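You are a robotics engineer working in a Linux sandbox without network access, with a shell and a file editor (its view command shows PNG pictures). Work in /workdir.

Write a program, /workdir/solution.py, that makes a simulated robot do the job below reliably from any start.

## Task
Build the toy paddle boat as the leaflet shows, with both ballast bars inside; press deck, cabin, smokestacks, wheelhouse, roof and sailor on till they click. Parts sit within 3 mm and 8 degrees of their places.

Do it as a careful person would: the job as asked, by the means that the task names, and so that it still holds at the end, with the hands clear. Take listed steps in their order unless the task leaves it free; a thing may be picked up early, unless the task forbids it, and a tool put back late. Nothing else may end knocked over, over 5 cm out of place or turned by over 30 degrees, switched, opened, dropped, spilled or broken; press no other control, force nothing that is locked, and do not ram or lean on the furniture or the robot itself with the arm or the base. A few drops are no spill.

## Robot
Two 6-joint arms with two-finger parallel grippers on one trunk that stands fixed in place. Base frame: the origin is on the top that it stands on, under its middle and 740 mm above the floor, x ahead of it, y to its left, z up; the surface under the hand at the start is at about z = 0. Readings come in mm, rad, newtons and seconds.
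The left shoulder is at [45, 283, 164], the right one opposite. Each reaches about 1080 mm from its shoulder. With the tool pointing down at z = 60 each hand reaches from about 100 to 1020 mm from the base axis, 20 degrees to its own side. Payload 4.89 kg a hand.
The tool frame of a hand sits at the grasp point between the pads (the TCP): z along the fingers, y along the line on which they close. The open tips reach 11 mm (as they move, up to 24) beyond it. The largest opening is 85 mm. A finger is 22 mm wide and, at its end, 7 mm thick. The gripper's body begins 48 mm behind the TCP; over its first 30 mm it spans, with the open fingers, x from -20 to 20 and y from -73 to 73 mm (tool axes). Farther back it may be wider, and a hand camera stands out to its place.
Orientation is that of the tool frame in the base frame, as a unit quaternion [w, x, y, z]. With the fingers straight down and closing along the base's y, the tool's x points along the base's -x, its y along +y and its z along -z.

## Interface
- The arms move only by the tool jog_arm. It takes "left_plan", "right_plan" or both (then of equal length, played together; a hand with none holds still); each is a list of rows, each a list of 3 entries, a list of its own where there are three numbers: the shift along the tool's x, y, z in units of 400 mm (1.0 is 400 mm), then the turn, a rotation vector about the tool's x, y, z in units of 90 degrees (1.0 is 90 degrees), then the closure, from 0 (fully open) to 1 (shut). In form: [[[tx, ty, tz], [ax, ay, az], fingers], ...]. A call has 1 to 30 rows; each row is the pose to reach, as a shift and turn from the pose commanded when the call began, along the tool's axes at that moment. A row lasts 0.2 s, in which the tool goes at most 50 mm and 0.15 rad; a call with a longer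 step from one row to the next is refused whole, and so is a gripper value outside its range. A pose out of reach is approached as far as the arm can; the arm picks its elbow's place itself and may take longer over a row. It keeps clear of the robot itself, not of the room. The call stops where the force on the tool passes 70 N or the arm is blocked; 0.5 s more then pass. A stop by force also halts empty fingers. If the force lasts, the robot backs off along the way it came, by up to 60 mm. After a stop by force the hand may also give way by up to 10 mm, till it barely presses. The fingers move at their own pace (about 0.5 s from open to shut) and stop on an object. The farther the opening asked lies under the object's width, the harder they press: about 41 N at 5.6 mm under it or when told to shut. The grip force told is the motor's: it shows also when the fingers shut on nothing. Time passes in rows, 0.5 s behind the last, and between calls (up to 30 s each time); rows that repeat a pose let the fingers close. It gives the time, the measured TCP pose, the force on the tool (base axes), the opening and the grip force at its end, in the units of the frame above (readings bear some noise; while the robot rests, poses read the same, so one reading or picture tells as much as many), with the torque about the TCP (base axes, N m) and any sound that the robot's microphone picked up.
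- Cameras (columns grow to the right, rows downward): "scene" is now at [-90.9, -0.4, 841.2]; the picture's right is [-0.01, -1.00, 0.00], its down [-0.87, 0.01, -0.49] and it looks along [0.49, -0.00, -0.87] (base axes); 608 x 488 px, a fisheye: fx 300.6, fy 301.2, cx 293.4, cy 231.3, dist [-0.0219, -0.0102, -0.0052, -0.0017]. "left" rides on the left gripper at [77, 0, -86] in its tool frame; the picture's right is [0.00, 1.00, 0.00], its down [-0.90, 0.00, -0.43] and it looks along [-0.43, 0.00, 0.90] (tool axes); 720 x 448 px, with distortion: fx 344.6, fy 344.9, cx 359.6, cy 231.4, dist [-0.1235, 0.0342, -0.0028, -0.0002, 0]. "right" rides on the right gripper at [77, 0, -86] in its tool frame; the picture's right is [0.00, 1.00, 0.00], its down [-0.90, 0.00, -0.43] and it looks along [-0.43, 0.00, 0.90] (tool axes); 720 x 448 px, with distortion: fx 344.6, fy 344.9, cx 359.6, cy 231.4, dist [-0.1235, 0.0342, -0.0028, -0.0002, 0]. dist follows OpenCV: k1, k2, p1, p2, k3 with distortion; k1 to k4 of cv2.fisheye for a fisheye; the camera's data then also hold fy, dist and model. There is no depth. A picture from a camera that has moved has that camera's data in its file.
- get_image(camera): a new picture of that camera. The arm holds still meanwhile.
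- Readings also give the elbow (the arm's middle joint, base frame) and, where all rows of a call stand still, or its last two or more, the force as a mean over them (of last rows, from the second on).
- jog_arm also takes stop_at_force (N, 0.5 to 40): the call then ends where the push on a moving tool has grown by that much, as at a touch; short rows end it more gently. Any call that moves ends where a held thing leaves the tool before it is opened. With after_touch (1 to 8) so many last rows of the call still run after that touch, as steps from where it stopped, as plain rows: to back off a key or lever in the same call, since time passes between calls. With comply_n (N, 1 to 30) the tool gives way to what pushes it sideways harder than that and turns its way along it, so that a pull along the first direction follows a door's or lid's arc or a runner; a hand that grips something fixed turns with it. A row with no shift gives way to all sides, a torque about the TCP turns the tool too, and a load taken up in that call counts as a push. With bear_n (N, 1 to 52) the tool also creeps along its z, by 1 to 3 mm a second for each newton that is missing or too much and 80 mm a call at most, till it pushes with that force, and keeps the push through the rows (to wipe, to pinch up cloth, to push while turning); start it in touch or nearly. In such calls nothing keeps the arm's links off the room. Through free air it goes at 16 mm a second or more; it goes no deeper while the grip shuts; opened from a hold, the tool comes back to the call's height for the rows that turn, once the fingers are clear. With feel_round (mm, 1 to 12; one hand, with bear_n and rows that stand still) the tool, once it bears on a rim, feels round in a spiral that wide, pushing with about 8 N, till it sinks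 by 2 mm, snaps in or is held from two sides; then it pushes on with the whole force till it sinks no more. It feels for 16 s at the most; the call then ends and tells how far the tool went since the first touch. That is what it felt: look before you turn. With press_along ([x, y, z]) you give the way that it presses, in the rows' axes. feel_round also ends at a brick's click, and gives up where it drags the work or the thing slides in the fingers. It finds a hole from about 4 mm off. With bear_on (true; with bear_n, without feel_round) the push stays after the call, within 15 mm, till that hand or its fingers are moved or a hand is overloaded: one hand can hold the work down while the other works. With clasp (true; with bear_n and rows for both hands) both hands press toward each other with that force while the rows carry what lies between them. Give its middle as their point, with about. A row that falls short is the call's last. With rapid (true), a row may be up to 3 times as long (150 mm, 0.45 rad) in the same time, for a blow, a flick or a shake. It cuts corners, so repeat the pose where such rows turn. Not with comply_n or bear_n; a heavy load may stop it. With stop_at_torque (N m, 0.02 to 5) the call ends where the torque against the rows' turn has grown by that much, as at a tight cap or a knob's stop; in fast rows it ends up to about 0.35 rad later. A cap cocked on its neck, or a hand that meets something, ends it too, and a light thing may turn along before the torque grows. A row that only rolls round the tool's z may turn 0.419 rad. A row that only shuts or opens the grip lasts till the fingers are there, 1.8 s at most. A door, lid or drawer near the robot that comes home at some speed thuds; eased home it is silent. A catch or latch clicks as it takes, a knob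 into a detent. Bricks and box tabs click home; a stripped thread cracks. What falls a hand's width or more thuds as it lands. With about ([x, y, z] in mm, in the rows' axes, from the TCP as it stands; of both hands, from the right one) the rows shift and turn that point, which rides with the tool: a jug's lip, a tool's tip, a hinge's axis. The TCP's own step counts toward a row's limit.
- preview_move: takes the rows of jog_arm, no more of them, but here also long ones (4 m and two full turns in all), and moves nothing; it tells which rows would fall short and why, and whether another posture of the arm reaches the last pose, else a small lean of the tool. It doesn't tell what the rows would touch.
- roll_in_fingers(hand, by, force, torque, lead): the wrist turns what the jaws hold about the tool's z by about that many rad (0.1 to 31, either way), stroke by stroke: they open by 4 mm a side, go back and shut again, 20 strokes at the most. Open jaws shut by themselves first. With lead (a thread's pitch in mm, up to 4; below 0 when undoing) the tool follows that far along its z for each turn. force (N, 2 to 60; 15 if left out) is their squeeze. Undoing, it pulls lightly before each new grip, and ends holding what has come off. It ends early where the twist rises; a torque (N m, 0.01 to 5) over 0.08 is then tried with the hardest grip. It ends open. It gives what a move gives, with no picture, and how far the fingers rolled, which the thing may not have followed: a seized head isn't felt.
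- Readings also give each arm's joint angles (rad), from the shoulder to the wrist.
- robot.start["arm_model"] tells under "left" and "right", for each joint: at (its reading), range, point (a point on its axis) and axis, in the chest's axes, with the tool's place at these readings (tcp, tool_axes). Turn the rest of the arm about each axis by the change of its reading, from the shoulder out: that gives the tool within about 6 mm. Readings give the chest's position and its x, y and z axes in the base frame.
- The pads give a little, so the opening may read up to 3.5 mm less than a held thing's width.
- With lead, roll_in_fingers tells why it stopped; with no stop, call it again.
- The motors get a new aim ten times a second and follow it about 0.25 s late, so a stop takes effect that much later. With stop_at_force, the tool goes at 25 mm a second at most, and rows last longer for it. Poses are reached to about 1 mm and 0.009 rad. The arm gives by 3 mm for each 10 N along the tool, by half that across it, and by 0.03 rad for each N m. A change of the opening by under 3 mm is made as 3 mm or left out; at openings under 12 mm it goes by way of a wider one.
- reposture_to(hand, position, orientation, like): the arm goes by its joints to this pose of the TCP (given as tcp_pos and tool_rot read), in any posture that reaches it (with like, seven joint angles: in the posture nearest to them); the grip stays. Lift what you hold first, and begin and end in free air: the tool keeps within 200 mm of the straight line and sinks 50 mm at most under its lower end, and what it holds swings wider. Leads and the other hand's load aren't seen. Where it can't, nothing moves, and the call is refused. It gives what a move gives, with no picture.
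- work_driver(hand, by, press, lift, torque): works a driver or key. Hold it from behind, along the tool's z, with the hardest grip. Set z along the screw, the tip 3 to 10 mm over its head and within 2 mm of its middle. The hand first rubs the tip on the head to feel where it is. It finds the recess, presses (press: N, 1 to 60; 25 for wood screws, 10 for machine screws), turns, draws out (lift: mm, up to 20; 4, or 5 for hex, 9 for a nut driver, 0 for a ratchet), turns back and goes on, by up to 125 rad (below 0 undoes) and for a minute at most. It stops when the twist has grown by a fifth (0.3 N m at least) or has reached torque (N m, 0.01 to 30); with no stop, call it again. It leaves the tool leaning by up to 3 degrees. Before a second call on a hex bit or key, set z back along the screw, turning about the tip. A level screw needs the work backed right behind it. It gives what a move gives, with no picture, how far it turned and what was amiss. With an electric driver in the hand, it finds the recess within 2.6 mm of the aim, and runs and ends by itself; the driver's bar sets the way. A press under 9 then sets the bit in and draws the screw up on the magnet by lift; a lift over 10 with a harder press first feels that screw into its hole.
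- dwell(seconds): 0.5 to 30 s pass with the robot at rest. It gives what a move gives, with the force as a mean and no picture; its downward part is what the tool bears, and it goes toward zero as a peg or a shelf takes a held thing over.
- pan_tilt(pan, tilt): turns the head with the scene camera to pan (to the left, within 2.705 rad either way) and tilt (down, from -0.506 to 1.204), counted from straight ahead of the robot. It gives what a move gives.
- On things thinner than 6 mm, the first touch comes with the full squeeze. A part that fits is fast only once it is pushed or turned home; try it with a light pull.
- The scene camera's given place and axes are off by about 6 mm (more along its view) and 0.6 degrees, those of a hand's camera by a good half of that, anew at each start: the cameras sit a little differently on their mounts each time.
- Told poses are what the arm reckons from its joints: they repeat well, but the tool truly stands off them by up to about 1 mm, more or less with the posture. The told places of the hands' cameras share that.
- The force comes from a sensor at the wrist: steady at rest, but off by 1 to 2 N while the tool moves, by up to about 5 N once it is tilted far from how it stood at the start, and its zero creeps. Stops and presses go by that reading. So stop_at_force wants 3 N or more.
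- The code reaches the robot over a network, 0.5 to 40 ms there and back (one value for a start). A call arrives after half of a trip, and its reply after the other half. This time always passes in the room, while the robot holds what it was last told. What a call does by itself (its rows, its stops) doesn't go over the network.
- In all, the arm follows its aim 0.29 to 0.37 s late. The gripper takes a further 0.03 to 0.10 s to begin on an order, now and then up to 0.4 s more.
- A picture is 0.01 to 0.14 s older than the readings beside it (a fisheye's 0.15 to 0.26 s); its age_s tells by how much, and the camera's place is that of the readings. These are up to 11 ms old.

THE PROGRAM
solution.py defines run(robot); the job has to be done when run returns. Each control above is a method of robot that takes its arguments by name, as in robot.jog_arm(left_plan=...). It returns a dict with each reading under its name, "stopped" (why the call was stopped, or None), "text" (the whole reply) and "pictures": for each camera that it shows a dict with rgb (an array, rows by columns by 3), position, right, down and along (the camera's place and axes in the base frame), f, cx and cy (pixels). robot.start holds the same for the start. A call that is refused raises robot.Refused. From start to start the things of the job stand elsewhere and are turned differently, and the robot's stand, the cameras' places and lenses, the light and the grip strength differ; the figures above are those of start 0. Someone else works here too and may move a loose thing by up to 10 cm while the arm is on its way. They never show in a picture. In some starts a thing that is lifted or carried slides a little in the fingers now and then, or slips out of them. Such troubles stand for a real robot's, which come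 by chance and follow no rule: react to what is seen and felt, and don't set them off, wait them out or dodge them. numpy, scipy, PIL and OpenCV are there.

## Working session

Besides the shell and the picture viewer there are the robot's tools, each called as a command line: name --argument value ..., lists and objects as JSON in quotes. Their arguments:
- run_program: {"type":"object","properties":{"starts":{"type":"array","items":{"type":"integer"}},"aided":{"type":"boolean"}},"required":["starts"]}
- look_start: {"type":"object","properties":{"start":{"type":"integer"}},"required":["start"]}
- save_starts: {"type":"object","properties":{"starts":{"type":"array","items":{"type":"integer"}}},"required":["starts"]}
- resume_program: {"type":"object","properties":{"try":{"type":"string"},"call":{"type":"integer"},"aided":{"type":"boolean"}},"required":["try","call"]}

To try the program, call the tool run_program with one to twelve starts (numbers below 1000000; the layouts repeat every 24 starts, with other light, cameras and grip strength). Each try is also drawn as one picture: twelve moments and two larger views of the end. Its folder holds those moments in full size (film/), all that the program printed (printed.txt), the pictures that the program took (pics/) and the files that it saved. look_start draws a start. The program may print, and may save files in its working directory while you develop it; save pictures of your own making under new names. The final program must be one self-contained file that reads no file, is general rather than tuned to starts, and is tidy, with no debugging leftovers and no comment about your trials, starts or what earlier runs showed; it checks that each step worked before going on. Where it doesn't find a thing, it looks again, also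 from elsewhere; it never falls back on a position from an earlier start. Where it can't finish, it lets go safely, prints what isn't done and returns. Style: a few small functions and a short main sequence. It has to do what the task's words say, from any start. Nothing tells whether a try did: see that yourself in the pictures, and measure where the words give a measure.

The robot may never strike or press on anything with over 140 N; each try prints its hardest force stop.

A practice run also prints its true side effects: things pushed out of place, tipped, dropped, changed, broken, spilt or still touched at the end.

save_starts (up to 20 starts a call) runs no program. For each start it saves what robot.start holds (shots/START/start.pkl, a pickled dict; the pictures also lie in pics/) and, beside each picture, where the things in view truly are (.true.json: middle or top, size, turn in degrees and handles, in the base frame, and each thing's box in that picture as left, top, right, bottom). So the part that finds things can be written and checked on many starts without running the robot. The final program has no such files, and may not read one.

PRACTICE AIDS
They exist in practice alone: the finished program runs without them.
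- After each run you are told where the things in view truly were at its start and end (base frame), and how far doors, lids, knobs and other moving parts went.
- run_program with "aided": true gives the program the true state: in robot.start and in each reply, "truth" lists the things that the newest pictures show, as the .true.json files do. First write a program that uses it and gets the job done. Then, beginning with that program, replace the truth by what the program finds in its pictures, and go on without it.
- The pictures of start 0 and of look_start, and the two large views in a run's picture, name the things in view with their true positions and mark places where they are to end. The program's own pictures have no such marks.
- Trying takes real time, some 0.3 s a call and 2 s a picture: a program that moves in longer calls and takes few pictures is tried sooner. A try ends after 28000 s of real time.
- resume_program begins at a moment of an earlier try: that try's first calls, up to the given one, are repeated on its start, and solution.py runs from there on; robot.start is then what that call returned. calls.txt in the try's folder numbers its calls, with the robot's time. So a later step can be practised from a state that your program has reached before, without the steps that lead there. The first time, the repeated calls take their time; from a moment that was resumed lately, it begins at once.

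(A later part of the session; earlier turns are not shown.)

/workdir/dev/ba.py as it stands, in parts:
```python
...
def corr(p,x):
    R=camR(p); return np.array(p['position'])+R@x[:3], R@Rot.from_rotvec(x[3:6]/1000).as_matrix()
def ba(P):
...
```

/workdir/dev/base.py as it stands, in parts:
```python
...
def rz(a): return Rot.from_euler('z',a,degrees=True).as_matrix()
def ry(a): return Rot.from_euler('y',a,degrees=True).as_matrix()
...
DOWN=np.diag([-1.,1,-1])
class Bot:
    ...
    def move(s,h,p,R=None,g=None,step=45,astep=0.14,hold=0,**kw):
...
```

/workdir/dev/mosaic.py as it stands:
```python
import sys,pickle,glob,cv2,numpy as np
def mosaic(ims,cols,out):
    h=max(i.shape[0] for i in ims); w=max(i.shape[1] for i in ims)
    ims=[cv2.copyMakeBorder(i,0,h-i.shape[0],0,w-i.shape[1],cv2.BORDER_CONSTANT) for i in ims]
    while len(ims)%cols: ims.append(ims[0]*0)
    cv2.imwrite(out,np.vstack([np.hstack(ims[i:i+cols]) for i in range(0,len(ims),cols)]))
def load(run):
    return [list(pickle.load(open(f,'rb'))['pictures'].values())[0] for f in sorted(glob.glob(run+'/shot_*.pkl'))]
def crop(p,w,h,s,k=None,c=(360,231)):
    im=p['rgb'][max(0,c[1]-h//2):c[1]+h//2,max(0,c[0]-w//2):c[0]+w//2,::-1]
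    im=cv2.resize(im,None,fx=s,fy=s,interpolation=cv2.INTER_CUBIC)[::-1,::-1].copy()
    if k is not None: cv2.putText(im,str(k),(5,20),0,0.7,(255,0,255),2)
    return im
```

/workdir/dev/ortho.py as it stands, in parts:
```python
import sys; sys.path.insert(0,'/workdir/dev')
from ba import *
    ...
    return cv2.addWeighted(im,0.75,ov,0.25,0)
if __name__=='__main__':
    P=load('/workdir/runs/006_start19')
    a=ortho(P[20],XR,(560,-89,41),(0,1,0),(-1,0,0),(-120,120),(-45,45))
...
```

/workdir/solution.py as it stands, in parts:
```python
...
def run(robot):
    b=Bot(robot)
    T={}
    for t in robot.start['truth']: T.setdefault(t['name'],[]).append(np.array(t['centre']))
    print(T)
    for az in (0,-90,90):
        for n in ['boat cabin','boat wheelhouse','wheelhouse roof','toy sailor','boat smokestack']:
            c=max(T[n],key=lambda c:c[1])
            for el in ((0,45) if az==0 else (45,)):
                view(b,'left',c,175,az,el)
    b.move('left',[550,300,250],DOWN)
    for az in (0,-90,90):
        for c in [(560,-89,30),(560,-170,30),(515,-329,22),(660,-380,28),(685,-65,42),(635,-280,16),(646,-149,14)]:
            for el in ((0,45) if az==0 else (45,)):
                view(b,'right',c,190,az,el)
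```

View /workdir/v/a.png

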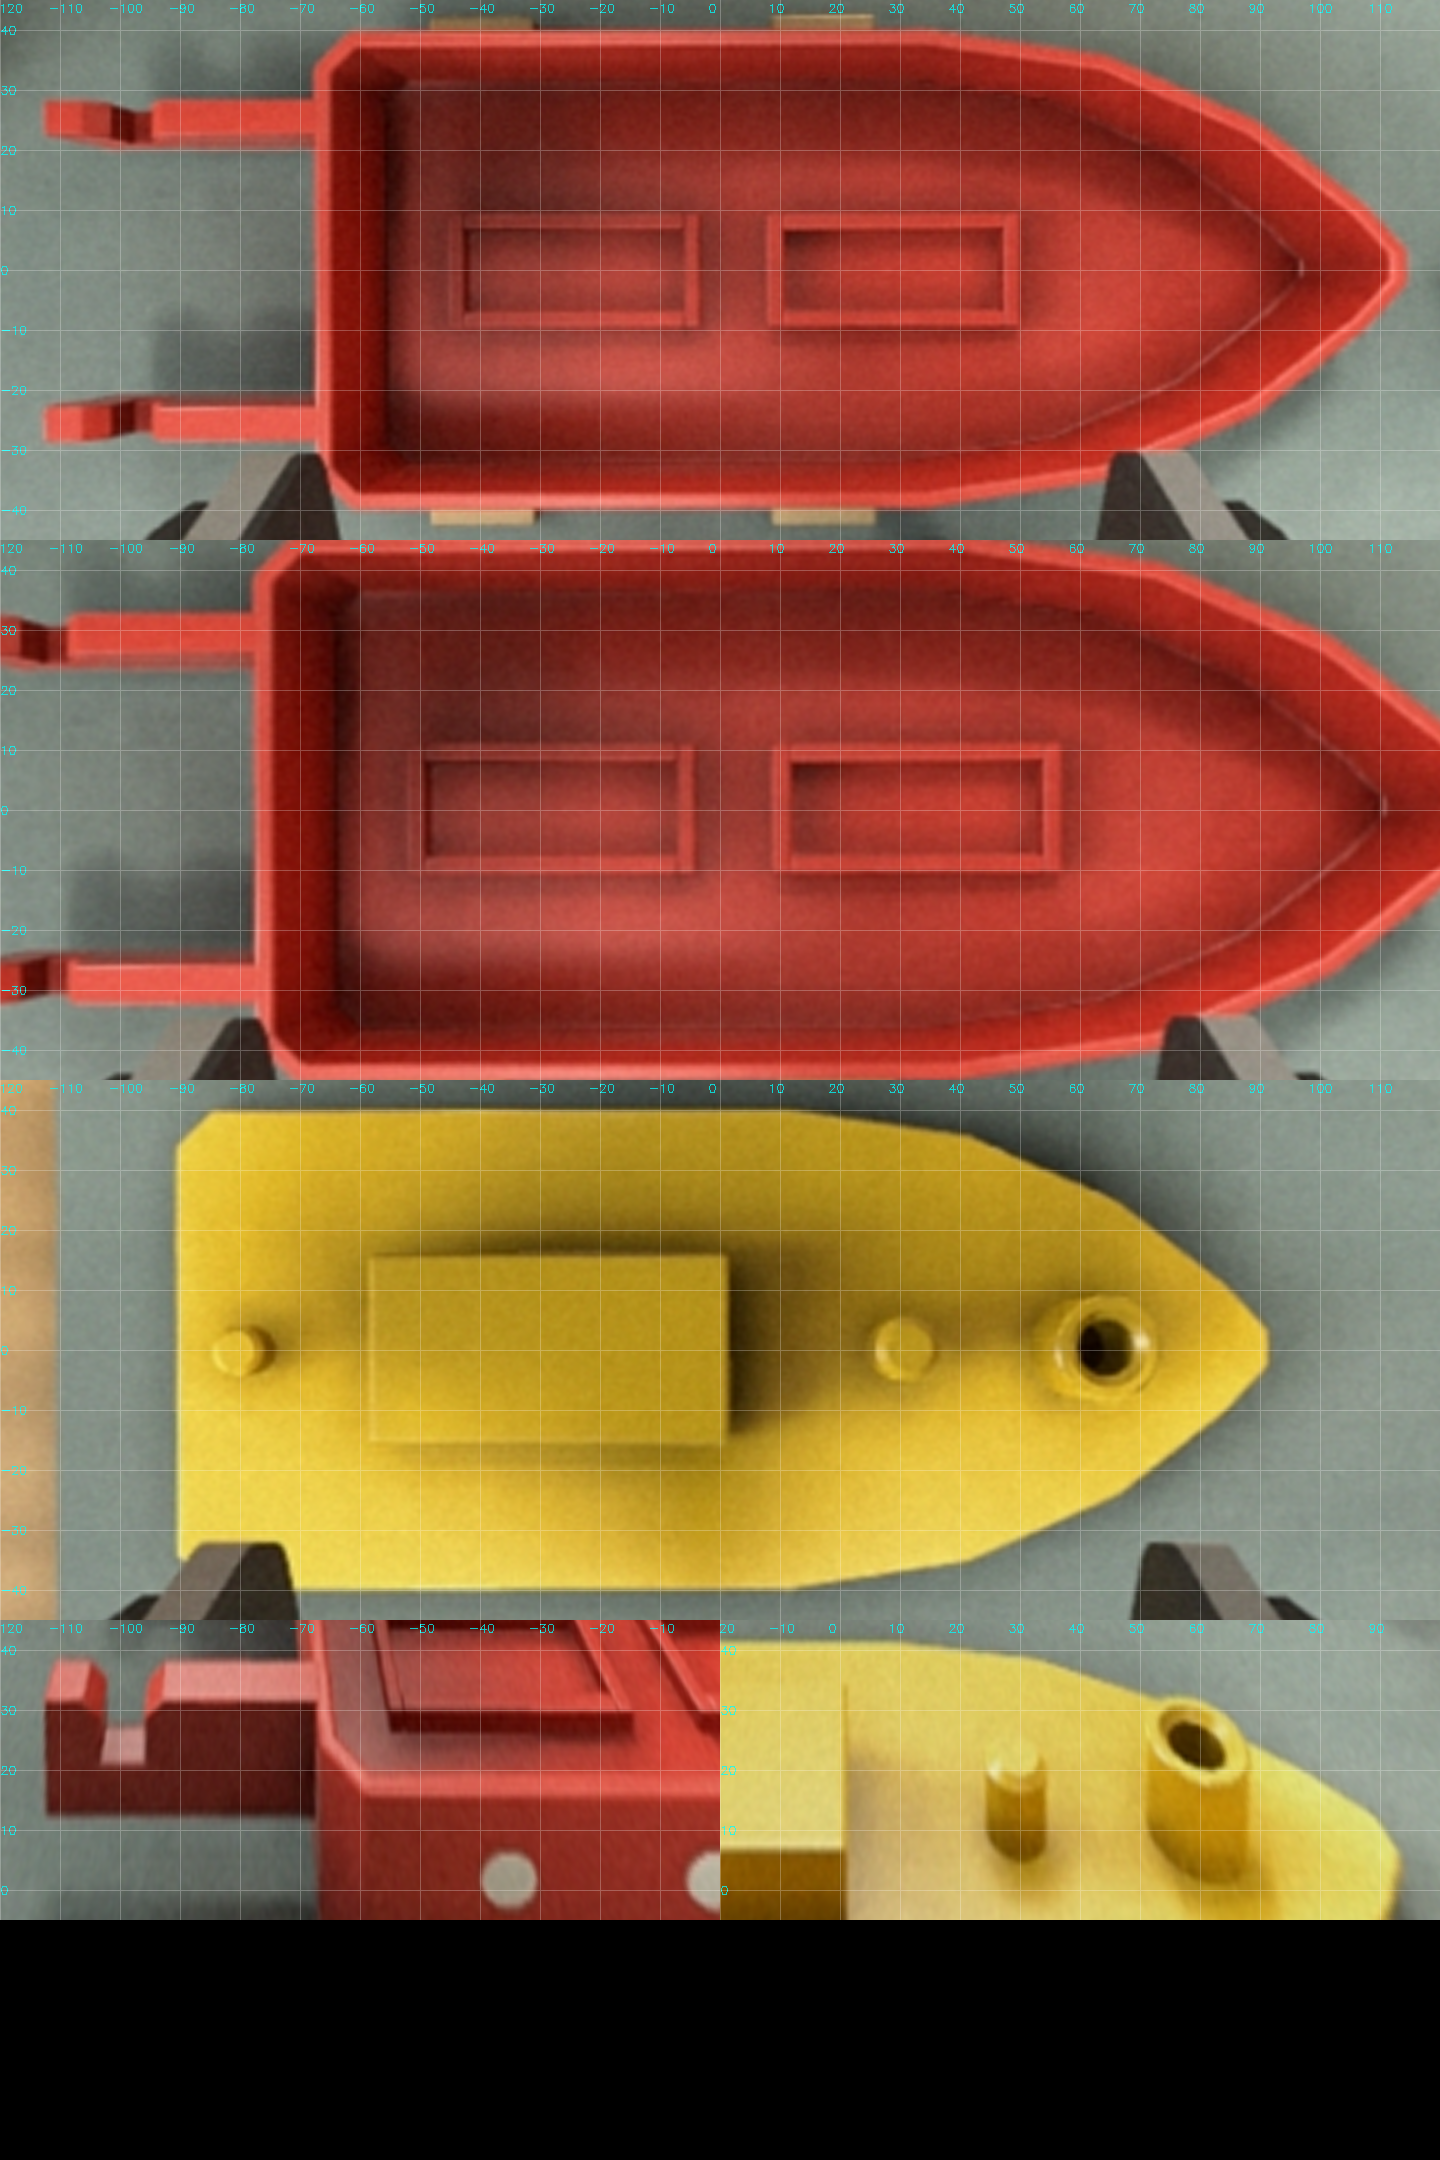

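```bash
cd /workdir; cat > dev/geo.py <<'E'
import itertools

import cv2
import numpy as np
from scipy.spatial import cKDTree
from scipy.spatial.transform import Rotation

# ---------------------------------------------------------------- geometry
# Lengths are in mm; poses are 4 x 4 matrices.

X, Y, Z = np.eye(3)


def pose(position=(0, 0, 0), rotation=np.eye(3)):
    matrix = np.eye(4)
    matrix[:3, :3], matrix[:3, 3] = rotation, position
    return matrix


def shift(x=0.0, y=0.0, z=0.0):
    return pose((x, y, z))


def turn(axis, degrees):
    return pose(rotation=cv2.Rodrigues(np.radians(degrees) * np.asarray(axis, float))[0])


def twist(step):
    """The pose for a shift (mm) and a rotation vector (rad)."""
    return pose(step[:3], cv2.Rodrigues(np.array(step[3:], float))[0])


def untwist(matrix):
    return np.r_[matrix[:3, 3], Rotation.from_matrix(matrix[:3, :3]).as_rotvec()]


def inv(matrix):
    return pose(-matrix[:3, :3].T @ matrix[:3, 3], matrix[:3, :3].T)


def apply(matrix, points):
    return np.asarray(points, float) @ matrix[:3, :3].T + matrix[:3, 3]


def norm(vectors):
    return np.linalg.norm(vectors, axis=-1)


def unit(vectors):
    return vectors / (norm(vectors)[..., None] + 1e-12)


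def angle(a, b):
    return np.degrees(np.arccos(np.clip(unit(a) @ unit(b), -1, 1)))


def heading(matrix):
    return np.degrees(np.arctan2(matrix[1, 0], matrix[0, 0]))


def circle(radius, x=0.0, y=0.0, corners=24):
    a = np.arange(corners) * 2 * np.pi / corners
    return np.c_[x + radius * np.cos(a), y + radius * np.sin(a)]


def rectangle(half_x, half_y, x=0.0, y=0.0, radius=0.0):
    arc = np.radians([0, 22.5, 45, 67.5, 90] if radius else [0])
    return np.vstack([np.c_[x + sx * (half_x - radius) + radius * np.cos(arc + k * np.pi / 2),
                            y + sy * (half_y - radius) + radius * np.sin(arc + k * np.pi / 2)]
                      for k, (sx, sy) in enumerate([(1, 1), (-1, 1), (-1, -1), (1, -1)])])


def loft(colour, *levels, at=np.eye(4)):
    """A solid skinned over (outline, height[, colour from here on]) levels."""
    rings, colours = [], []
    for outline, height, *paint in levels:
        colour = paint[0] if paint else colour
        rings.append(apply(at, np.c_[outline, np.full(len(outline), height)]))
        colours.append(colour)
    return np.array(rings), colours


def prism(colour, outline, bottom, top, at=np.eye(4)):
    return loft(colour, (outline, bottom), (outline, top), at=at)


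def lathe(colour, *profile, x=0.0, y=0.0, at=np.eye(4)):
    return loft(colour, *[(circle(r, x, y), *rest) for r, *rest in profile], at=at)


class Shape:
    """Triangles, edges and surface points of a set of lofts."""

    def __init__(self, *lofts):
        triangles, paints, edges, sides, colours = [], [], [], [], []
        for rings, paint in lofts:
            ahead = np.roll(rings, -1, 1)
            up = unit(np.cross(rings[0], ahead[0]).sum(0))
            walls = unit(np.cross(ahead[1:] - rings[:-1], rings[1:] - ahead[:-1]))
            faces = np.concatenate([walls[:1] * 0 - up, walls, walls[:1] * 0 + up])
            tint = [COLOURS.index(c) for c in paint[:1] + paint]
            count = rings.shape[1]
            for k in range(len(rings)):
                edges.append(np.stack([rings[k], ahead[k]], 1))
                sides.append(np.stack([faces[k], faces[k + 1]], 1))
                colours += [tint[k:k + 2]] * count
            for k in range(len(walls)):
                edges.append(np.stack([rings[k], rings[k + 1]], 1))
                sides.append(np.stack([walls[k], np.roll(walls[k], 1, 0)], 1))
                colours += [[tint[k + 1]] * 2] * count
                triangles += [np.stack([rings[k], ahead[k], ahead[k + 1]], 1),
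                              np.stack([rings[k], ahead[k + 1], rings[k + 1]], 1)]
                paints += [tint[k + 1]] * 2 * count
            for cap, colour in ((rings[0][::-1], tint[0]), (rings[-1], tint[-1])):
                triangles.append(np.stack([cap[2:] * 0 + cap[0], cap[1:-1], cap[2:]], 1))
                paints += [colour] * (count - 2)
        self.triangles, self.paints = np.vstack(triangles), np.array(paints)
        self.edges, self.sides, self.colours = np.vstack(edges), np.vstack(sides), np.array(colours)
        self.corners = np.vstack([rings.reshape(-1, 3) for rings, _ in lofts])
        self.centre = (self.corners.min(0) + self.corners.max(0)) / 2
        self.radius = norm(self.corners - self.centre).max()
        self.painted = self.colours[:, 0] != self.colours[:, 1]
        self.creased = (self.sides[:, 0] * self.sides[:, 1]).sum(1) < 0.8
        self.edge_of, self.along = self.sample_edges(spacing=1.2 + self.radius / 60)

    def sample_edges(self, spacing):
        lengths = norm(self.edges[:, 1] - self.edges[:, 0])
        counts = np.maximum(1, np.round(lengths / spacing)).astype(int)
        along = np.concatenate([(np.arange(n) + 0.5) / n for n in counts])
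        return np.repeat(np.arange(len(counts)), counts), along[:, None]

    def edge_points(self, index):
        ends, along = self.edges[self.edge_of[index]], self.along[index]
        return ends[:, 0] * (1 - along) + ends[:, 1] * along

    def surface(self, spacing):
        """Points about `spacing` apart on the surface, with their normals and colours."""
        a, b, c = self.triangles.transpose(1, 0, 2)
        normals = np.cross(b - a, c - a)
        share = np.cumsum(norm(normals)) / 2 / spacing ** 2
        steps = np.arange(int(share[-1])) + 0.5
        which = np.searchsorted(share, steps)
        u, v = np.sqrt(steps * 0.7548777 % 1)[:, None], (steps * 0.5698403 % 1)[:, None]
        points = a[which] * (1 - u) + b[which] * u * (1 - v) + c[which] * u * v
        return points, unit(normals[which]), self.paints[which]


COLOURS = ["red", "yellow", "orange", "green", "blue", "white", "black", "steel", "wood"]
E
cat > dev/parts_param.py <<'E'
from geo import *
P0=dict(
 ox0=-91,oc=6,oy=40,ox1=12,ox2=42,oy2=35.5,ox3=66,oy3=24.5,ox4=84,oy4=10,ox5=91,oy5=3,
 hz=32,hw=2.5,hf=2.5,hbs=0.0,p1=-51,p2=10,plx=21.2,ply=8.2,pz=6,pw=2.4,
 fy0=22.5,fy1=28,fe=-136,fz0=12.5,fz1=31.5,nx=-122.5,nw=3.5,nz=21,nc=3,ncz=4,
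 dz0=6,dz=9,plc=-28,pl=28,pw2=15,plz=21,sx=-77,sr=4.3,sz=15,rx=30,rr=5,rz=23,mx=60,mr=8.5,mi=4.7,mz=25,
 cl=37,cw=23,cz=30,cr=3,csx=-24,csy=12,csr=4.2,csz=36,cqx=16,cq=8,cqz=36,
 w=17,wz=25,wr=3,wq=7,wqz=31, r=20,rr2=5,roz=10,
 kr=8,kb=31,kl=40,ki=4.8,
 ar=8.5,az1=19,az2=23,anr=4.5,ahr=6.5,ahz0=25,ahz1=32,acr=8,acz=37,
 gr=14.5,gi=6,gz=9,gc=2.5,gic=1.5,
 tr=4,tb=7.5,tz0=50,tz1=62,tt=4.5,
 er=19,e0=17.5,e1=20.5,ea=3,el=31)
def shapes(p):
    globals().update(p)
    half=np.array([(ox5,oy5),(ox4,oy4),(ox3,oy3),(ox2,oy2),(ox1,oy),(ox0+oc,oy),(ox0,oy-oc)])
    out=np.vstack([half,half[::-1]*[1,-1]])
    def inset(o,d):
        e=unit(np.roll(o,-1,0)-o); n=np.c_[-e[:,1],e[:,0]]; m=np.roll(n,1,0)
        return o+d*(n+m)/(1+(n*m).sum(1))[:,None]
    side=turn(X,90)
    forks=[]
    for a,b in ((fy0,fy1),(-fy1,-fy0)):
        for o in ([(fe,fz0),(nx-nw,fz0),(nx-nw,fz1-ncz),(nx-nw-nc,fz1),(fe,fz1)],[(nx-nw,fz0),(nx+nw,fz0),(nx+nw,nz),(nx-nw,nz)],[(nx+nw,fz0),(ox0,fz0),(ox0,fz1),(nx+nw+nc,fz1),(nx+nw,fz1-ncz)]):
            forks.append(prism('red',o,a,b,at=side))
    S={}
    S['hull']=Shape(loft('red',(inset(out,hbs),0),(out,hz),(inset(out,hw),hz),(inset(out,hw),hf)),*forks,
       *[loft('red',(rectangle(plx+pw,ply+pw,x),hf),(rectangle(plx+pw,ply+pw,x),pz),(rectangle(plx,ply,x),pz),(rectangle(plx,ply,x),hf)) for x in (p1,p2)])
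    S['deck']=Shape(prism('yellow',out,dz0,dz),prism('yellow',inset(out,3.3),0,dz0),prism('yellow',rectangle(pl,pw2,plc),dz,plz),
       lathe('yellow',(sr,dz),(sr,sz-1),(sr-1,sz),x=sx),lathe('yellow',(rr,dz),(rr,rz-1),(rr-1,rz),x=rx),lathe('yellow',(mr,dz),(mr,mz),(mi+1.5,mz),(mi,mz-1.5),(mi,dz),x=mx))
    S['cabin']=Shape(prism('white',rectangle(cl,cw,radius=cr),0,cz),prism('white',rectangle(cq,cq,cqx),cz,cqz),*[lathe('white',(csr,cz),(csr,csz-1),(csr-1,csz),x=csx,y=y) for y in (csy,-csy)])
    S['wheelhouse']=Shape(prism('blue',rectangle(w,w,radius=wr),0,wz),prism('blue',rectangle(wq,wq),wz,wqz))
    S['roof']=Shape(prism('green',rectangle(r,r,radius=rr2),0,roz))
    S['stack']=Shape(lathe('red',(ki,7),(ki,0),(kr,0),(kr,kb,'black'),(kr,kl)))
    S['sailor']=Shape(lathe('blue',(ar,0),(ar,az1),(anr,az2,'wood'),(ahr,ahz0),(ahr,ahz1,'white'),(acr,ahz1+0.01),(acr,acz-1),(acr-1.5,acz)))
    S['ring']=Shape(lathe('orange',(gi+gic,0),(gr-gc,0),(gr,gc),(gr,gz-gc),(gr-gc,gz),(gi+gic,gz),(gi,gz-gic),(gi,gic),(gi+gic,0.01)))
    S['mast']=Shape(lathe('white',(tr,0),(tr,tz0,'green'),(tb,tz0+.01),(tb,tz1),(tt,66)))
    S['wheel']=Shape(lathe('yellow',(ea,-el),(ea,-e1),(er,-e1),(er,-e0),(ea,-e0),(ea,e0),(er,e0),(er,e1),(ea,e1),(ea,el)))
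    S['bar']=Shape(prism('steel',rectangle(20,7),0,14))
    return S
E
cat > dev/fit0.py <<'E'
import sys; sys.path.insert(0,'/workdir/dev')
from parts_param import *
import parts_param, pickle
from mosaic import load, mosaic
np.set_printoptions(precision=2, suppress=True, linewidth=160)
class View:
    def __init__(s,p):
        u,_,v=np.linalg.svd(np.array([p['right'],p['down'],p['along']]).T)
        s.told=pose(p['position'],u@v); s.p=p; s.d=np.array(p['dist']); s.f=np.array([p['f'],p['fy']]); s.c=np.array([p['cx'],p['cy']])
        s.im=cv2.GaussianBlur(p['rgb'].astype(np.float32),(0,0),0.6)
        s.cam=s.told
        s.free=np.ones(s.im.shape[:2],np.uint8); s.free[268:,:262]=0; s.free[268:,455:]=0; s.free[405:]=0
        s.free[:4]=0; s.free[:,:4]=0; s.free[:,-4:]=0
    def proj(s,W,cam=None):
        q=apply(inv(s.cam if cam is None else cam),W); x,y=q[:,0]/q[:,2],q[:,1]/q[:,2]; r=x*x+y*y; k1,k2,p1,p2,k3=s.d
        g=1+r*(k1+r*(k2+r*k3))
        return np.c_[x*g+2*p1*x*y+p2*(r+2*x*x),y*g+p1*(r+2*y*y)+2*p2*x*y]*s.f+s.c
def hidden(eye,pts,tri,gap=0.8):
    t=tri-eye; n=np.cross(t[:,1]-t[:,0],t[:,2]-t[:,0]); d=(n*t[:,0]).sum(1); k=d<-1e-6; t,n,d=t[k],n[k],d[k]
    r=pts-eye; L=norm(r); r=r/L[:,None]
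    m=(r@np.cross(t[:,0],t[:,1]).T<0)&(r@np.cross(t[:,1],t[:,2]).T<0)&(r@np.cross(t[:,2],t[:,0]).T<0)
    return (m&((r@n.T)*(L-gap)[:,None]<d)).any(1)
def active(S,T,v,others):
    eye=apply(inv(T),v.cam[:3,3]); f=((eye-S.edges[:,0])[:,None]*S.sides).sum(2)>0
    sil=f[:,0]!=f[:,1]; act=sil|(f.all(1)&(S.creased|S.painted))
    idx=np.flatnonzero(act[S.edge_of]); W=apply(T,S.edge_points(idx))
    uv=v.proj(W); ok=(uv[:,0]>0)&(uv[:,0]<719)&(uv[:,1]>0)&(uv[:,1]<447)&(apply(inv(v.cam),W)[:,2]>60)
    idx,W,uv=idx[ok],W[ok],uv[ok]
    ok=v.free[uv[:,1].astype(int),uv[:,0].astype(int)]>0
    ok&=~hidden(v.cam[:3,3],W,others)
    idx,W,uv=idx[ok],W[ok],uv[ok]
    e=S.edges[S.edge_of[idx]]; t=unit(v.proj(W+unit(e[:,1]-e[:,0])@T[:3,:3].T*0.5)-uv)
    return idx,uv,np.c_[-t[:,1],t[:,0]],(sil|S.painted)[S.edge_of[idx]]
def search(v,uv,n,L):
    s=np.arange(-L-1,L+1.01,0.25); t=np.c_[-n[:,1],n[:,0]]
    pr=sum(cv2.remap(v.im,(uv[:,None]+s[None,:,None]*n[:,None]+k*t[:,None]).astype(np.float32),None,cv2.INTER_CUBIC) for k in (-1,0,1))/3
    g=pr[:,4:]-pr[:,:-4]; m=g.mean(2,keepdims=True); g=norm(g-0.5*m); s=s[2:-2]
    pk=np.zeros_like(g); pk[:,1:-1]=g[:,1:-1]*((g[:,1:-1]>=g[:,2:])&(g[:,1:-1]>g[:,:-2]))
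    k=np.argmax(pk*np.exp(-0.5*(s/L)**2),1); i=np.arange(len(k)); k=np.clip(k,1,len(s)-2)
    a,b,c=g[i,k-1],g[i,k],g[i,k+1]
    return s[k]+0.25*np.clip((a-c)/(2*(a-2*b+c)-1e-6),-.5,.5),np.clip((pk[i,k]-4)/20,0,1)
def solve(views,bodies,p,mounts,vj,iters,free_shape,jit):
    keys=list(p)
    for it,L in enumerate(iters):
        S=shapes(p); SP=[]
        if free_shape:
            for k in keys:
                q=dict(p); q[k]+=0.01; SP.append(shapes(q))
        nb=len(bodies); nv=len(views); N=12+6*nb+len(keys)+6*nv; H=np.zeros((N,N)); g=np.zeros(N); allr=[]
        tri=np.vstack([apply(T,S[n].triangles) for n,T,_ in bodies]); owner=np.concatenate([[i]*len(S[n].triangles) for i,(n,T,_) in enumerate(bodies)])
        for iv,(h,v) in enumerate(views):
            v.cam=twist(np.r_[vj[iv,:3],0,0,0])@v.told@twist(mounts[h])@twist(np.r_[0,0,0,vj[iv,3:]])
            for ib,(n,T,sg) in enumerate(bodies):
                if norm(apply(T,S[n].centre)-v.cam[:3,3])>300 or (apply(inv(v.cam)@T,S[n].centre)[2]<100): continue
                near=[j for j,(m,U,_) in enumerate(bodies) if norm(U[:3,3]-T[:3,3])<S[n].radius+S[m].radius+60]
                idx,uv,nn,sil=active(S[n],T,v,tri[np.isin(owner,near)])
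                if len(idx)<10: continue
                d,w=search(v,uv,nn,L); w=w*np.where(sil,1,0.5)/(1+(d/(0.3*L))**2)
                q=S[n].edge_points(idx); W=apply(T,q); cols=[];J=[]
                D=np.stack([((v.proj(W+e*0.01)-uv)*nn).sum(1)/0.01 for e in np.eye(3)],1)
                Dc=D@v.cam[:3,:3]; C=apply(inv(v.cam),W)
                J=[-Dc,-np.cross(C,Dc),D,np.cross(W-T[:3,3],D),-D,-np.cross(C,Dc)]
                cols=list(range(6*h,6*h+6))+list(range(12+6*ib,18+6*ib))+list(range(N-6*nv+6*iv,N-6*nv+6*iv+6))
                for j,sp in enumerate(SP):
                    e=(sp[n].edges-S[n].edges)[S[n].edge_of[idx]]/0.01; al=S[n].along[idx]
                    if abs(e).max()>1e-6: J.append((((e[:,0]*(1-al)+e[:,1]*al)@T[:3,:3].T)*D).sum(1)[:,None]); cols.append(12+6*nb+j)
                J=np.hstack(J); H[np.ix_(cols,cols)]+=J.T@(J*w[:,None]); g[cols]+=J.T@(w*d); allr.append(np.c_[d,w])
        sig=np.r_[[3]*3,[.02]*3,[3]*3,[.02]*3,np.concatenate([b[2] for b in bodies]),[0.7]*len(keys),np.tile([jit]*3+[jit/600]*3,nv)]
        H+=np.diag(1/sig**2); g[N-6*nv:]-=vj.ravel()/sig[N-6*nv:]**2
        x=np.linalg.solve(H,g)
        mounts+=x[:12].reshape(2,6); vj+=x[N-6*nv:].reshape(-1,6)
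        for ib,b in enumerate(bodies):
            s=x[12+6*ib:18+6*ib]; b[1]=pose(b[1][:3,3]+s[:3],twist(s)[:3,:3]@b[1][:3,:3])
        for j,k in enumerate(keys): p[k]+=x[12+6*nb+j]
        r=np.vstack(allr); print(L,len(r),np.median(abs(r[r[:,1]>.3,0])).round(3),(mounts*[1,1,1,1000,1000,1000]).ravel())
def overlay(v,bodies,S,k=2):
    im=cv2.resize(v.p['rgb'][:,:,::-1],None,fx=k,fy=k,interpolation=cv2.INTER_CUBIC)
    tri=np.vstack([apply(T,S[n].triangles) for n,T,_ in bodies])
    for n,T,_ in bodies:
        idx,uv,nn,sil=active(S[n],T,v,tri)
        for u,s in zip(uv,sil): cv2.circle(im,tuple(np.round(((u+.5)*k-.5)*16).astype(int)),12,(255,255,0) if s else (255,0,255),-1,cv2.LINE_AA,4)
    return im
if __name__=='__main__':
    P=load('/workdir/runs/006_start19')
    views=[(0,View(p)) for p in P[:16]]+[(1,View(p)) for p in P[20:]]
    flat=[3,3,1e-4,1e-5,1e-5,.1]; free=[3,3,3,.1,.1,.1]; lie=[3,3,1,.05,.05,.05]
    def at(x,y,z,a): return shift(x,y,z)@turn(Z,a)
    bodies=[['hull',at(560,-66,9,90),flat],['deck',at(515,-329,9,90),flat],['cabin',at(515,203,9,-56),flat],['wheelhouse',at(569,72,9,16),flat],
      ['roof',at(681,243,10,-20)@turn([-.94,-.34,0],12)@shift(z=-5),free],['ring',at(632,-104,9,0),flat],['mast',at(685,-65,9,0),flat],['wheel',at(660,-380,28,0)@turn(Y,90),lie],
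      ['bar',at(680,-189,9,117),flat],['bar',at(658,-251,9,-13),flat],['sailor',at(634,-59,17.5,163)@turn(Y,90)@shift(z=-18.5),lie],['stack',at(692,192,17,-92)@turn(Y,90)@shift(z=-20),lie]]
    mounts=np.array([[1.56,0.84,-4.61,-7.41e-3,-5.21e-3,-0.57e-3],[1.32,1.06,1.16,-9.1e-3,3.56e-3,-1.3e-3]]); vj=np.zeros((len(views),6)); p=dict(P0)
    solve(views,bodies,p,mounts,vj,[8,6,4],False,1e-3)
    solve(views,bodies,p,mounts,vj,[4,3,3,2,2,1.5,1.5,1.5],True,0.15)
    print({k:round(float(v),1) for k,v in p.items()}); print(vj[:,:3].std(0),vj[:,3:].std(0)*1000)
    for n,T,_ in bodies: print(n,T[:3,3],heading(T).round(1),T[:3,2])
    pickle.dump((bodies,p,mounts,vj),open('/workdir/dev/fit0.pkl','wb'))
    S=shapes(p)
    mosaic([overlay(views[i][1],bodies,S)[::-1,::-1][150:750,250:1150] for i in (17,19,21,10,13,31)],2,'/workdir/v/a.png')
E
time python3 dev/fit0.py
```

```text
8 39976 0.862 [  1.     0.44  -4.32  -7.72  -2.35   2.32   1.45   0.72   1.48 -10.     2.93   0.01]
6 39874 0.621 [ 0.75  0.3  -4.16 -7.67 -1.17  3.35  1.5   0.71  1.56 -9.85  2.71  0.34]
4 39807 0.494 [ 0.66  0.26 -4.06 -7.55 -0.87  3.56  1.51  0.75  1.55 -9.65  2.71  0.35]
4 39793 0.487 [ 0.79  0.34 -3.52 -5.98 -1.67  2.83  1.56  0.88  1.74 -8.72  2.54  0.6 ]
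3 39748 0.274 [ 0.81  0.41 -3.3  -5.19 -1.79  2.58  1.56  0.86  1.84 -8.8   2.59  0.83]
3 39935 0.228 [ 0.8   0.43 -3.22 -4.97 -1.69  2.5   1.56  0.81  1.88 -9.05  2.61  0.93]
2 39898 0.189 [ 0.78  0.43 -3.19 -4.95 -1.64  2.46  1.55  0.79  1.92 -9.15  2.7   1.  ]
2 39817 0.18 [ 0.77  0.43 -3.18 -4.93 -1.58  2.46  1.54  0.78  1.93 -9.17  2.73  1.02]
1.5 39937 0.159 [ 0.77  0.43 -3.17 -4.94 -1.57  2.43  1.54  0.78  1.94 -9.16  2.77  1.05]
1.5 39945 0.156 [ 0.77  0.42 -3.17 -4.95 -1.55  2.42  1.53  0.78  1.95 -9.14  2.8   1.06]
1.5 39959 0.156 [ 0.77  0.42 -3.17 -4.95 -1.54  2.41  1.53  0.78  1.95 -9.11  2.82  1.06]
{'ox0': -90.4, 'oc': 5.8, 'oy': 39.8, 'ox1': 11.4, 'ox2': 41.3, 'oy2': 35.3, 'ox3': 66.2, 'oy3': 24.4, 'ox4': 84.3, 'oy4': 10.2, 'ox5': 91.0, 'oy5': 3.0, 'hz': 31.5, 'hw': 2.7, 'hf': 3.1, 'hbs': 0.2, 'p1': -50.7, 'p2': 9.6, 'plx': 21.9, 'ply': 8.8, 'pz': 6.4, 'pw': 0.9, 'fy0': 22.5, 'fy1': 28.4, 'fe': -135.1, 'fz0': 12.6, 'fz1': 31.7, 'nx': -122.4, 'nw': 3.7, 'nz': 20.8, 'nc': 2.8, 'ncz': 2.9, 'dz0': 5.2, 'dz': 8.5, 'plc': -26.6, 'pl': 27.7, 'pw2': 14.6, 'plz': 21.2, 'sx': -77.7, 'sr': 3.8, 'sz': 15.7, 'rx': 29.2, 'rr': 4.8, 'rz': 21.6, 'mx': 59.3, 'mr': 7.8, 'mi': 4.3, 'mz': 24.8, 'cl': 37.0, 'cw': 23.0, 'cz': 27.4, 'cr': 3.0, 'csx': -22.0, 'csy': 11.5, 'csr': 4.3, 'csz': 35.7, 'cqx': 19.1, 'cq': 8.6, 'cqz': 35.0, 'w': 16.8, 'wz': 24.5, 'wr': 3.0, 'wq': 6.6, 'wqz': 30.2, 'r': 19.9, 'rr2': 5.0, 'roz': 9.1, 'kr': 7.9, 'kb': 30.9, 'kl': 39.6, 'ki': 5.8, 'ar': 8.3, 'az1': 18.9, 'az2': 22.0, 'anr': 4.3, 'ahr': 6.5, 'ahz0': 24.2, 'ahz1': 31.9, 'acr': 7.7, 'acz': 37.0, 'gr': 14.6, 'gi': 5.8, 'gz': 9.0, 'gc': 1.8, 'gic': 1.5, 'tr': 4.0, 'tb': 7.4, 'tz0': 50.9, 'tz1': 63.0, 'tt': 4.5, 'er': 18.8, 'e0': 17.0, 'e1': 19.9, 'ea': 3.0, 'el': 30.8}
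[0.21 0.2  0.15] [0.11 0.13 0.09]
hull [559.87 -66.03   9.  ] 90.0 [-0.  0.  1.]
deck [ 514.9  -328.81    9.  ] 90.0 [-0. -0.  1.]
cabin [515.19 203.03   9.  ] -55.8 [ 0. -0.  1.]
wheelhouse [568.97  72.11   9.  ] 15.5 [ 0. -0.  1.]
roof [681.14 241.5    5.7 ] -19.9 [-0.    0.21  0.98]
ring [ 631.75 -103.61    9.  ] -0.0 [-0.  0.  1.]
mast [684.65 -64.72   9.  ] 6.8 [0. 0. 1.]
wheel [ 659.76 -379.7    28.18] -88.8 [ 1. -0.  0.]
bar [ 679.31 -188.73    9.  ] 116.8 [-0. -0.  1.]
bar [ 657.74 -250.55    9.  ] -14.1 [ 0. -0.  1.]
sailor [650.68 -64.61  17.64] -104.9 [-0.94  0.35 -0.  ]
stack [693.23 211.65  16.88] 178.8 [-0.06 -1.    0.01]
real	0m34.343s
user	0m46.597s
sys	0m0.854s
```

View /workdir/v/a.png

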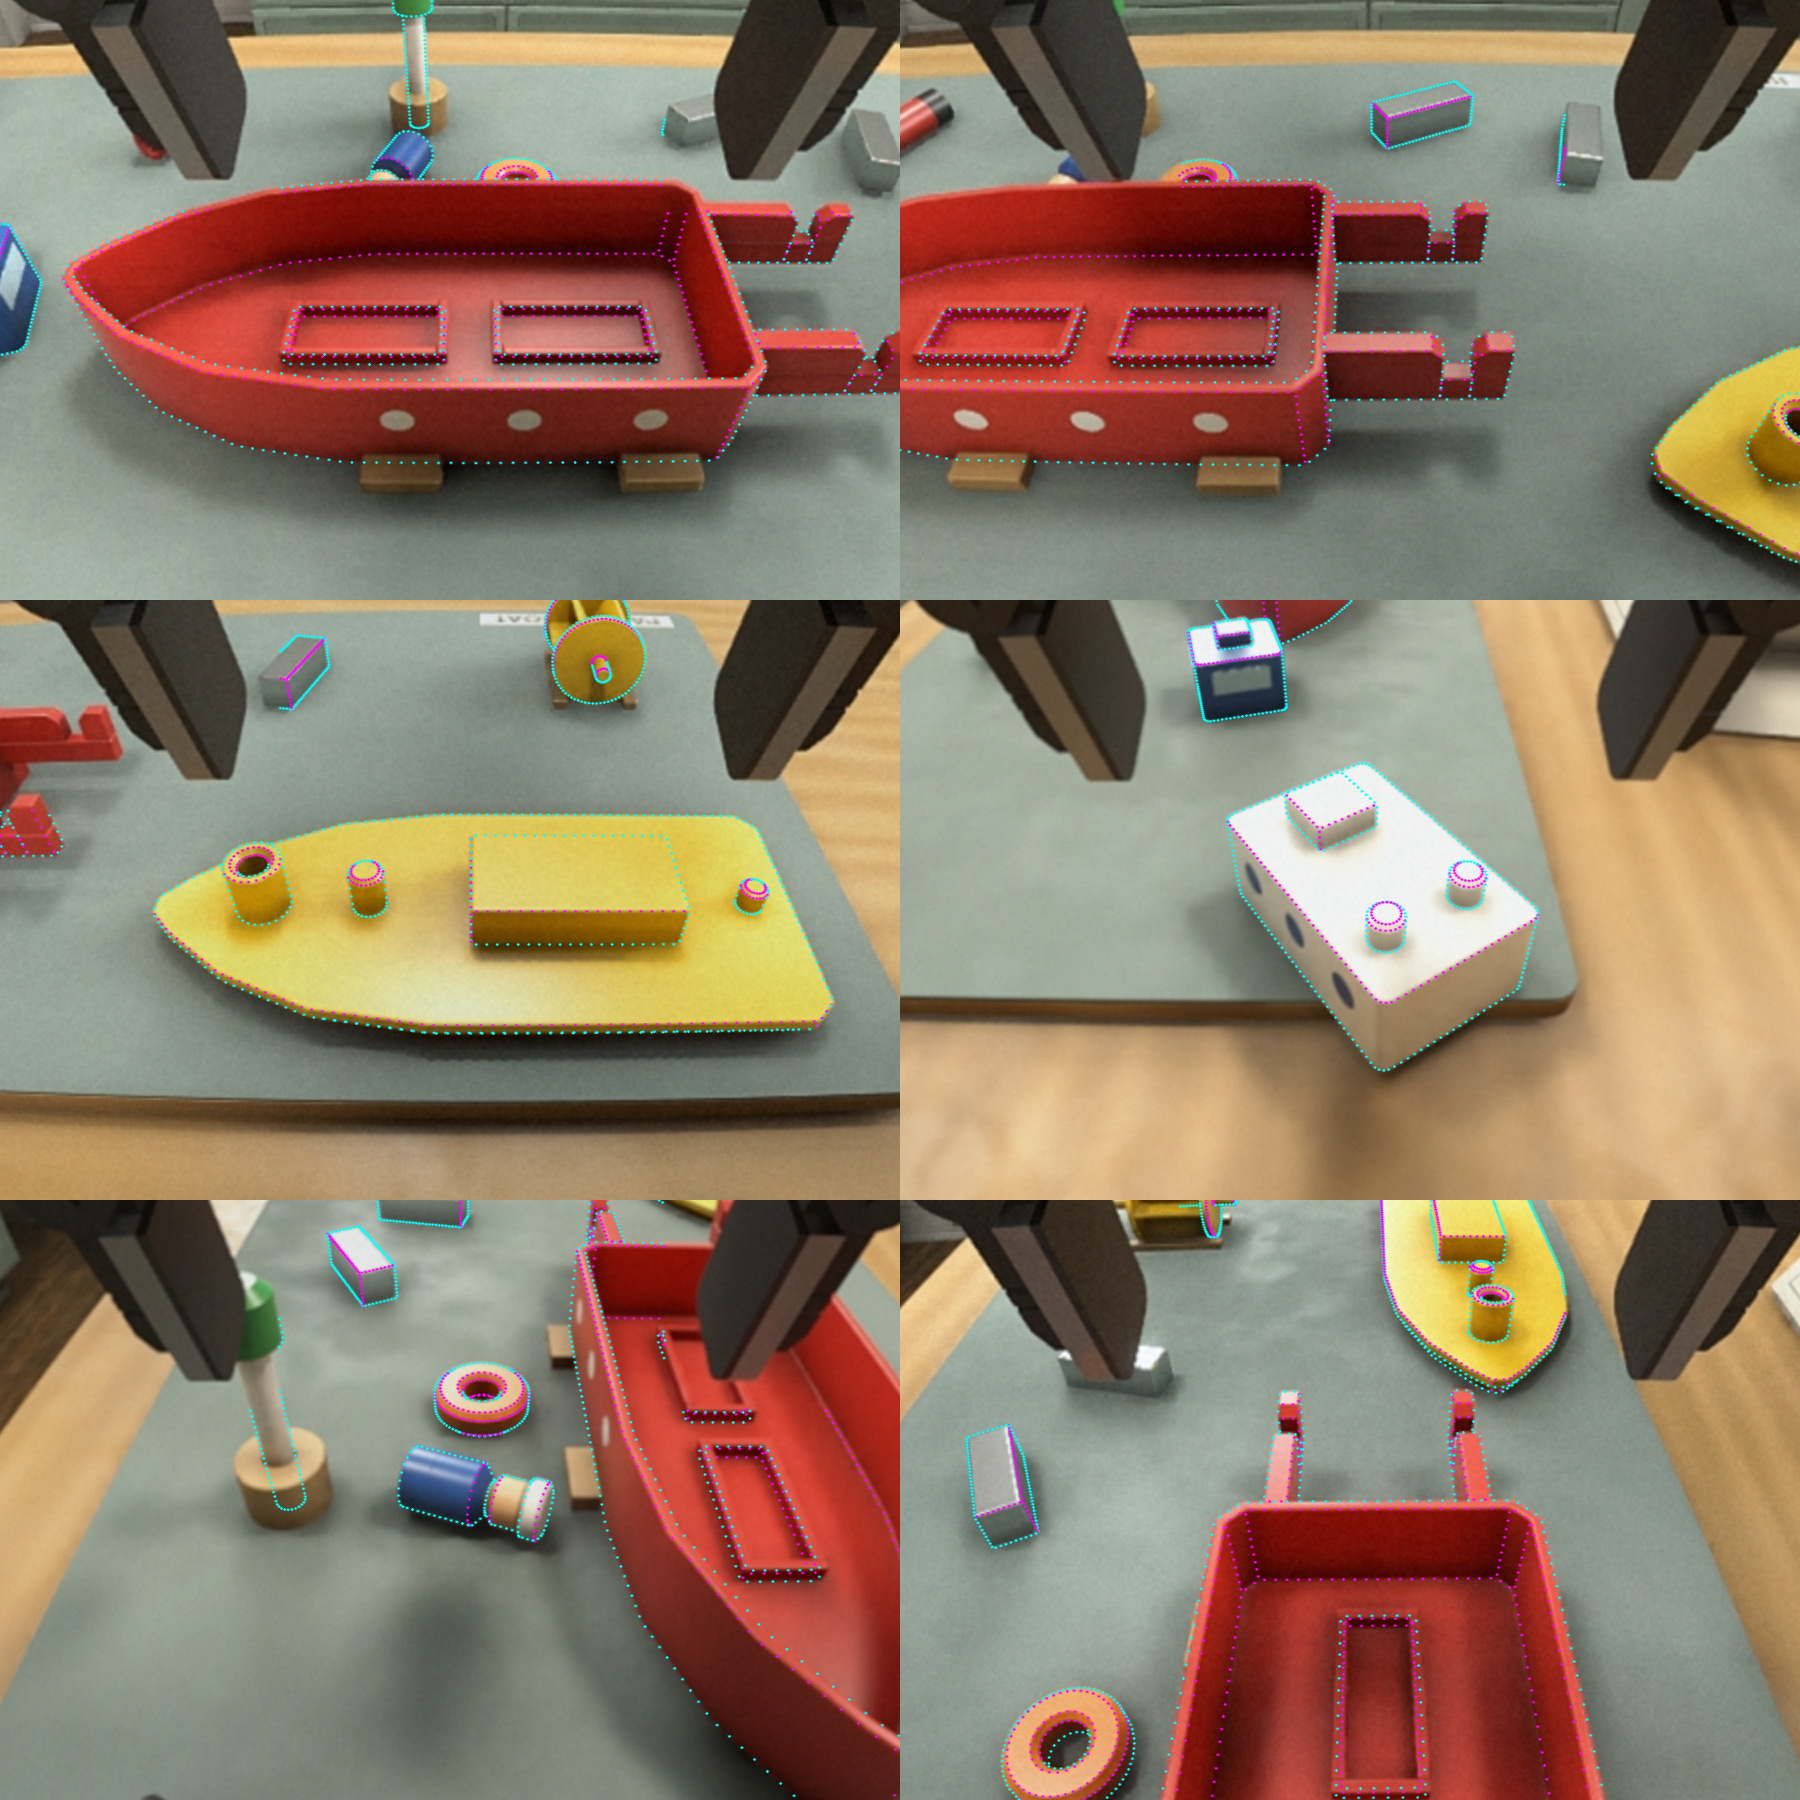

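```bash
cd /workdir
cat > solution.py <<'E'
import sys,os,time
sys.path.insert(0,'/workdir/dev')
from base import *
CAM=np.array([77,0,-86.]); 
def view(b,h,target,dist,az,el):
    R=rz(az)@ry(25.5-el)@DOWN
    along=R@np.array([-0.43,0,0.903])
    p=np.array(target)-dist*along-R@CAM
    b.move(h,p,R); shot(b,h)
def shot(b,h):
    r=b.r.get_image(camera=h); r['read']=b.last; b.n+=1
    pickle.dump(r,open(f'shot_{b.n:03d}_{h}.pkl','wb'))
def run(robot):
    b=Bot(robot)
    b.move('right',[650,-300,250],DOWN)
    for az in (-135,-45,45): view(b,'left',(664,51,25),200,az,45)
    b.move('left',[650,250,250],DOWN)
    # right camera looks at the left gripper
    b.move('left',[680,60,150],DOWN)
    view(b,'right',(680,60,240),330,90,75)
    b.move('left',[680,60,150],rz(-90)@DOWN); shot(b,'right')
    b.move('left',[680,60,150],g=0.6,hold=4); shot(b,'right')
    b.move('left',[680,60,150],g=1,hold=4); shot(b,'right')
    b.move('left',[680,60,150],DOWN); shot(b,'right')
    for g in (1,0.85,0.7,0.5,0.25,0):
        r=b.move('left',[680,60,150],g=g,hold=4); shot(b,'left'); print(g,r['left_grip_width'],r['left_grasp_force'])
    b.move('left',[600,350,250],rz(-60)@DOWN)
    b.move('right',[650,-450,300],DOWN)
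    view(b,'left',(325,0,130),480,-100,60)
    view(b,'left',(200,0,130),520,-130,50)
    view(b,'left',(200,0,130),620,-150,50)
    robot.pan_tilt(pan=0,tilt=1.2); shot(b,'scene')
E
```

```text
(no output)
```

run_program --starts '[3]' --aided true

```text
start 3: the program ran to its end; ended at 52 s after 41 calls; force stops 0; side effects: none; picture: runs/007_start3/film.png
truly, at the start (base frame, mm): steel ballast bar middle [640.0, -262.0, 16.0], turned 168.0 degrees; steel ballast bar middle [627.0, -297.0, 16.0], turned 7.0 degrees; paddle wheel middle [660.0, -380.0, 28.0], turned 90.0 degrees; toy life ring middle [646.0, -149.0, 14.0], turned 36.0 degrees; boat mast middle [685.0, -65.0, 42.0], turned 90.0 degrees; boat deck middle [515.0, -329.0, 22.0], turned 90.0 degrees; boat cabin middle [575.0, 214.0, 27.0], turned -177.0 degrees; boat smokestack middle [709.0, -119.0, 17.0], turned 164.0 degrees; boat smokestack middle [688.0, 180.0, 17.0], turned -78.0 degrees; boat wheelhouse middle [664.0, 51.0, 25.0], turned -84.0 degrees; wheelhouse roof middle [747.0, 208.0, 12.0], turned 162.0 degrees; toy sailor middle [757.0, -51.0, 12.0], turned -61.0 degrees; paddle boat work board middle [600.0, -110.0, 13.0], turned 90.0 degrees; paddle boat hull middle [560.0, -89.0, 25.0], turned 90.0 degrees; paddle boat leaflet middle [325.0, -112.0, 133.0], turned 87.0 degrees
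truly, at the end (base frame, mm): steel ballast bar middle [640.0, -262.0, 16.0], turned 168.0 degrees; steel ballast bar middle [627.0, -297.0, 16.0], turned 7.0 degrees; paddle wheel middle [660.0, -380.0, 28.0], turned 90.0 degrees; toy life ring middle [646.0, -149.0, 14.0], turned 36.0 degrees; boat mast middle [685.0, -65.0, 42.0], turned 90.0 degrees; boat deck middle [515.0, -329.0, 22.0], turned 90.0 degrees; boat cabin middle [575.0, 214.0, 27.0], turned -177.0 degrees; boat smokestack middle [709.0, -119.0, 17.0], turned 164.0 degrees; boat wheelhouse middle [664.0, 51.0, 25.0], turned -84.0 degrees; wheelhouse roof middle [747.0, 208.0, 12.0], turned 162.0 degrees; toy sailor middle [757.0, -51.0, 12.0], turned -61.0 degrees
1 0.0 27.9
0.85 12.8 0.0
0.7 26.0 0.1
0.5 42.8 0.0
0.25 64.0 0.0
0 84.8 0.1
```

```bash
cd /workdir; python3 - <<'E'
import sys; sys.path.insert(0,'dev')
from mosaic import *
P=load('runs/007_start3'); print(len(P))
f=lambda i:P[i]['rgb'][::-1,::-1,::-1]
mosaic([np.hstack([crop(P[i],120,120,2) for i in range(3)]),f(8),f(10),f(14),f(15),f(16)],2,'v/a.png')
E
```

```text
18
```

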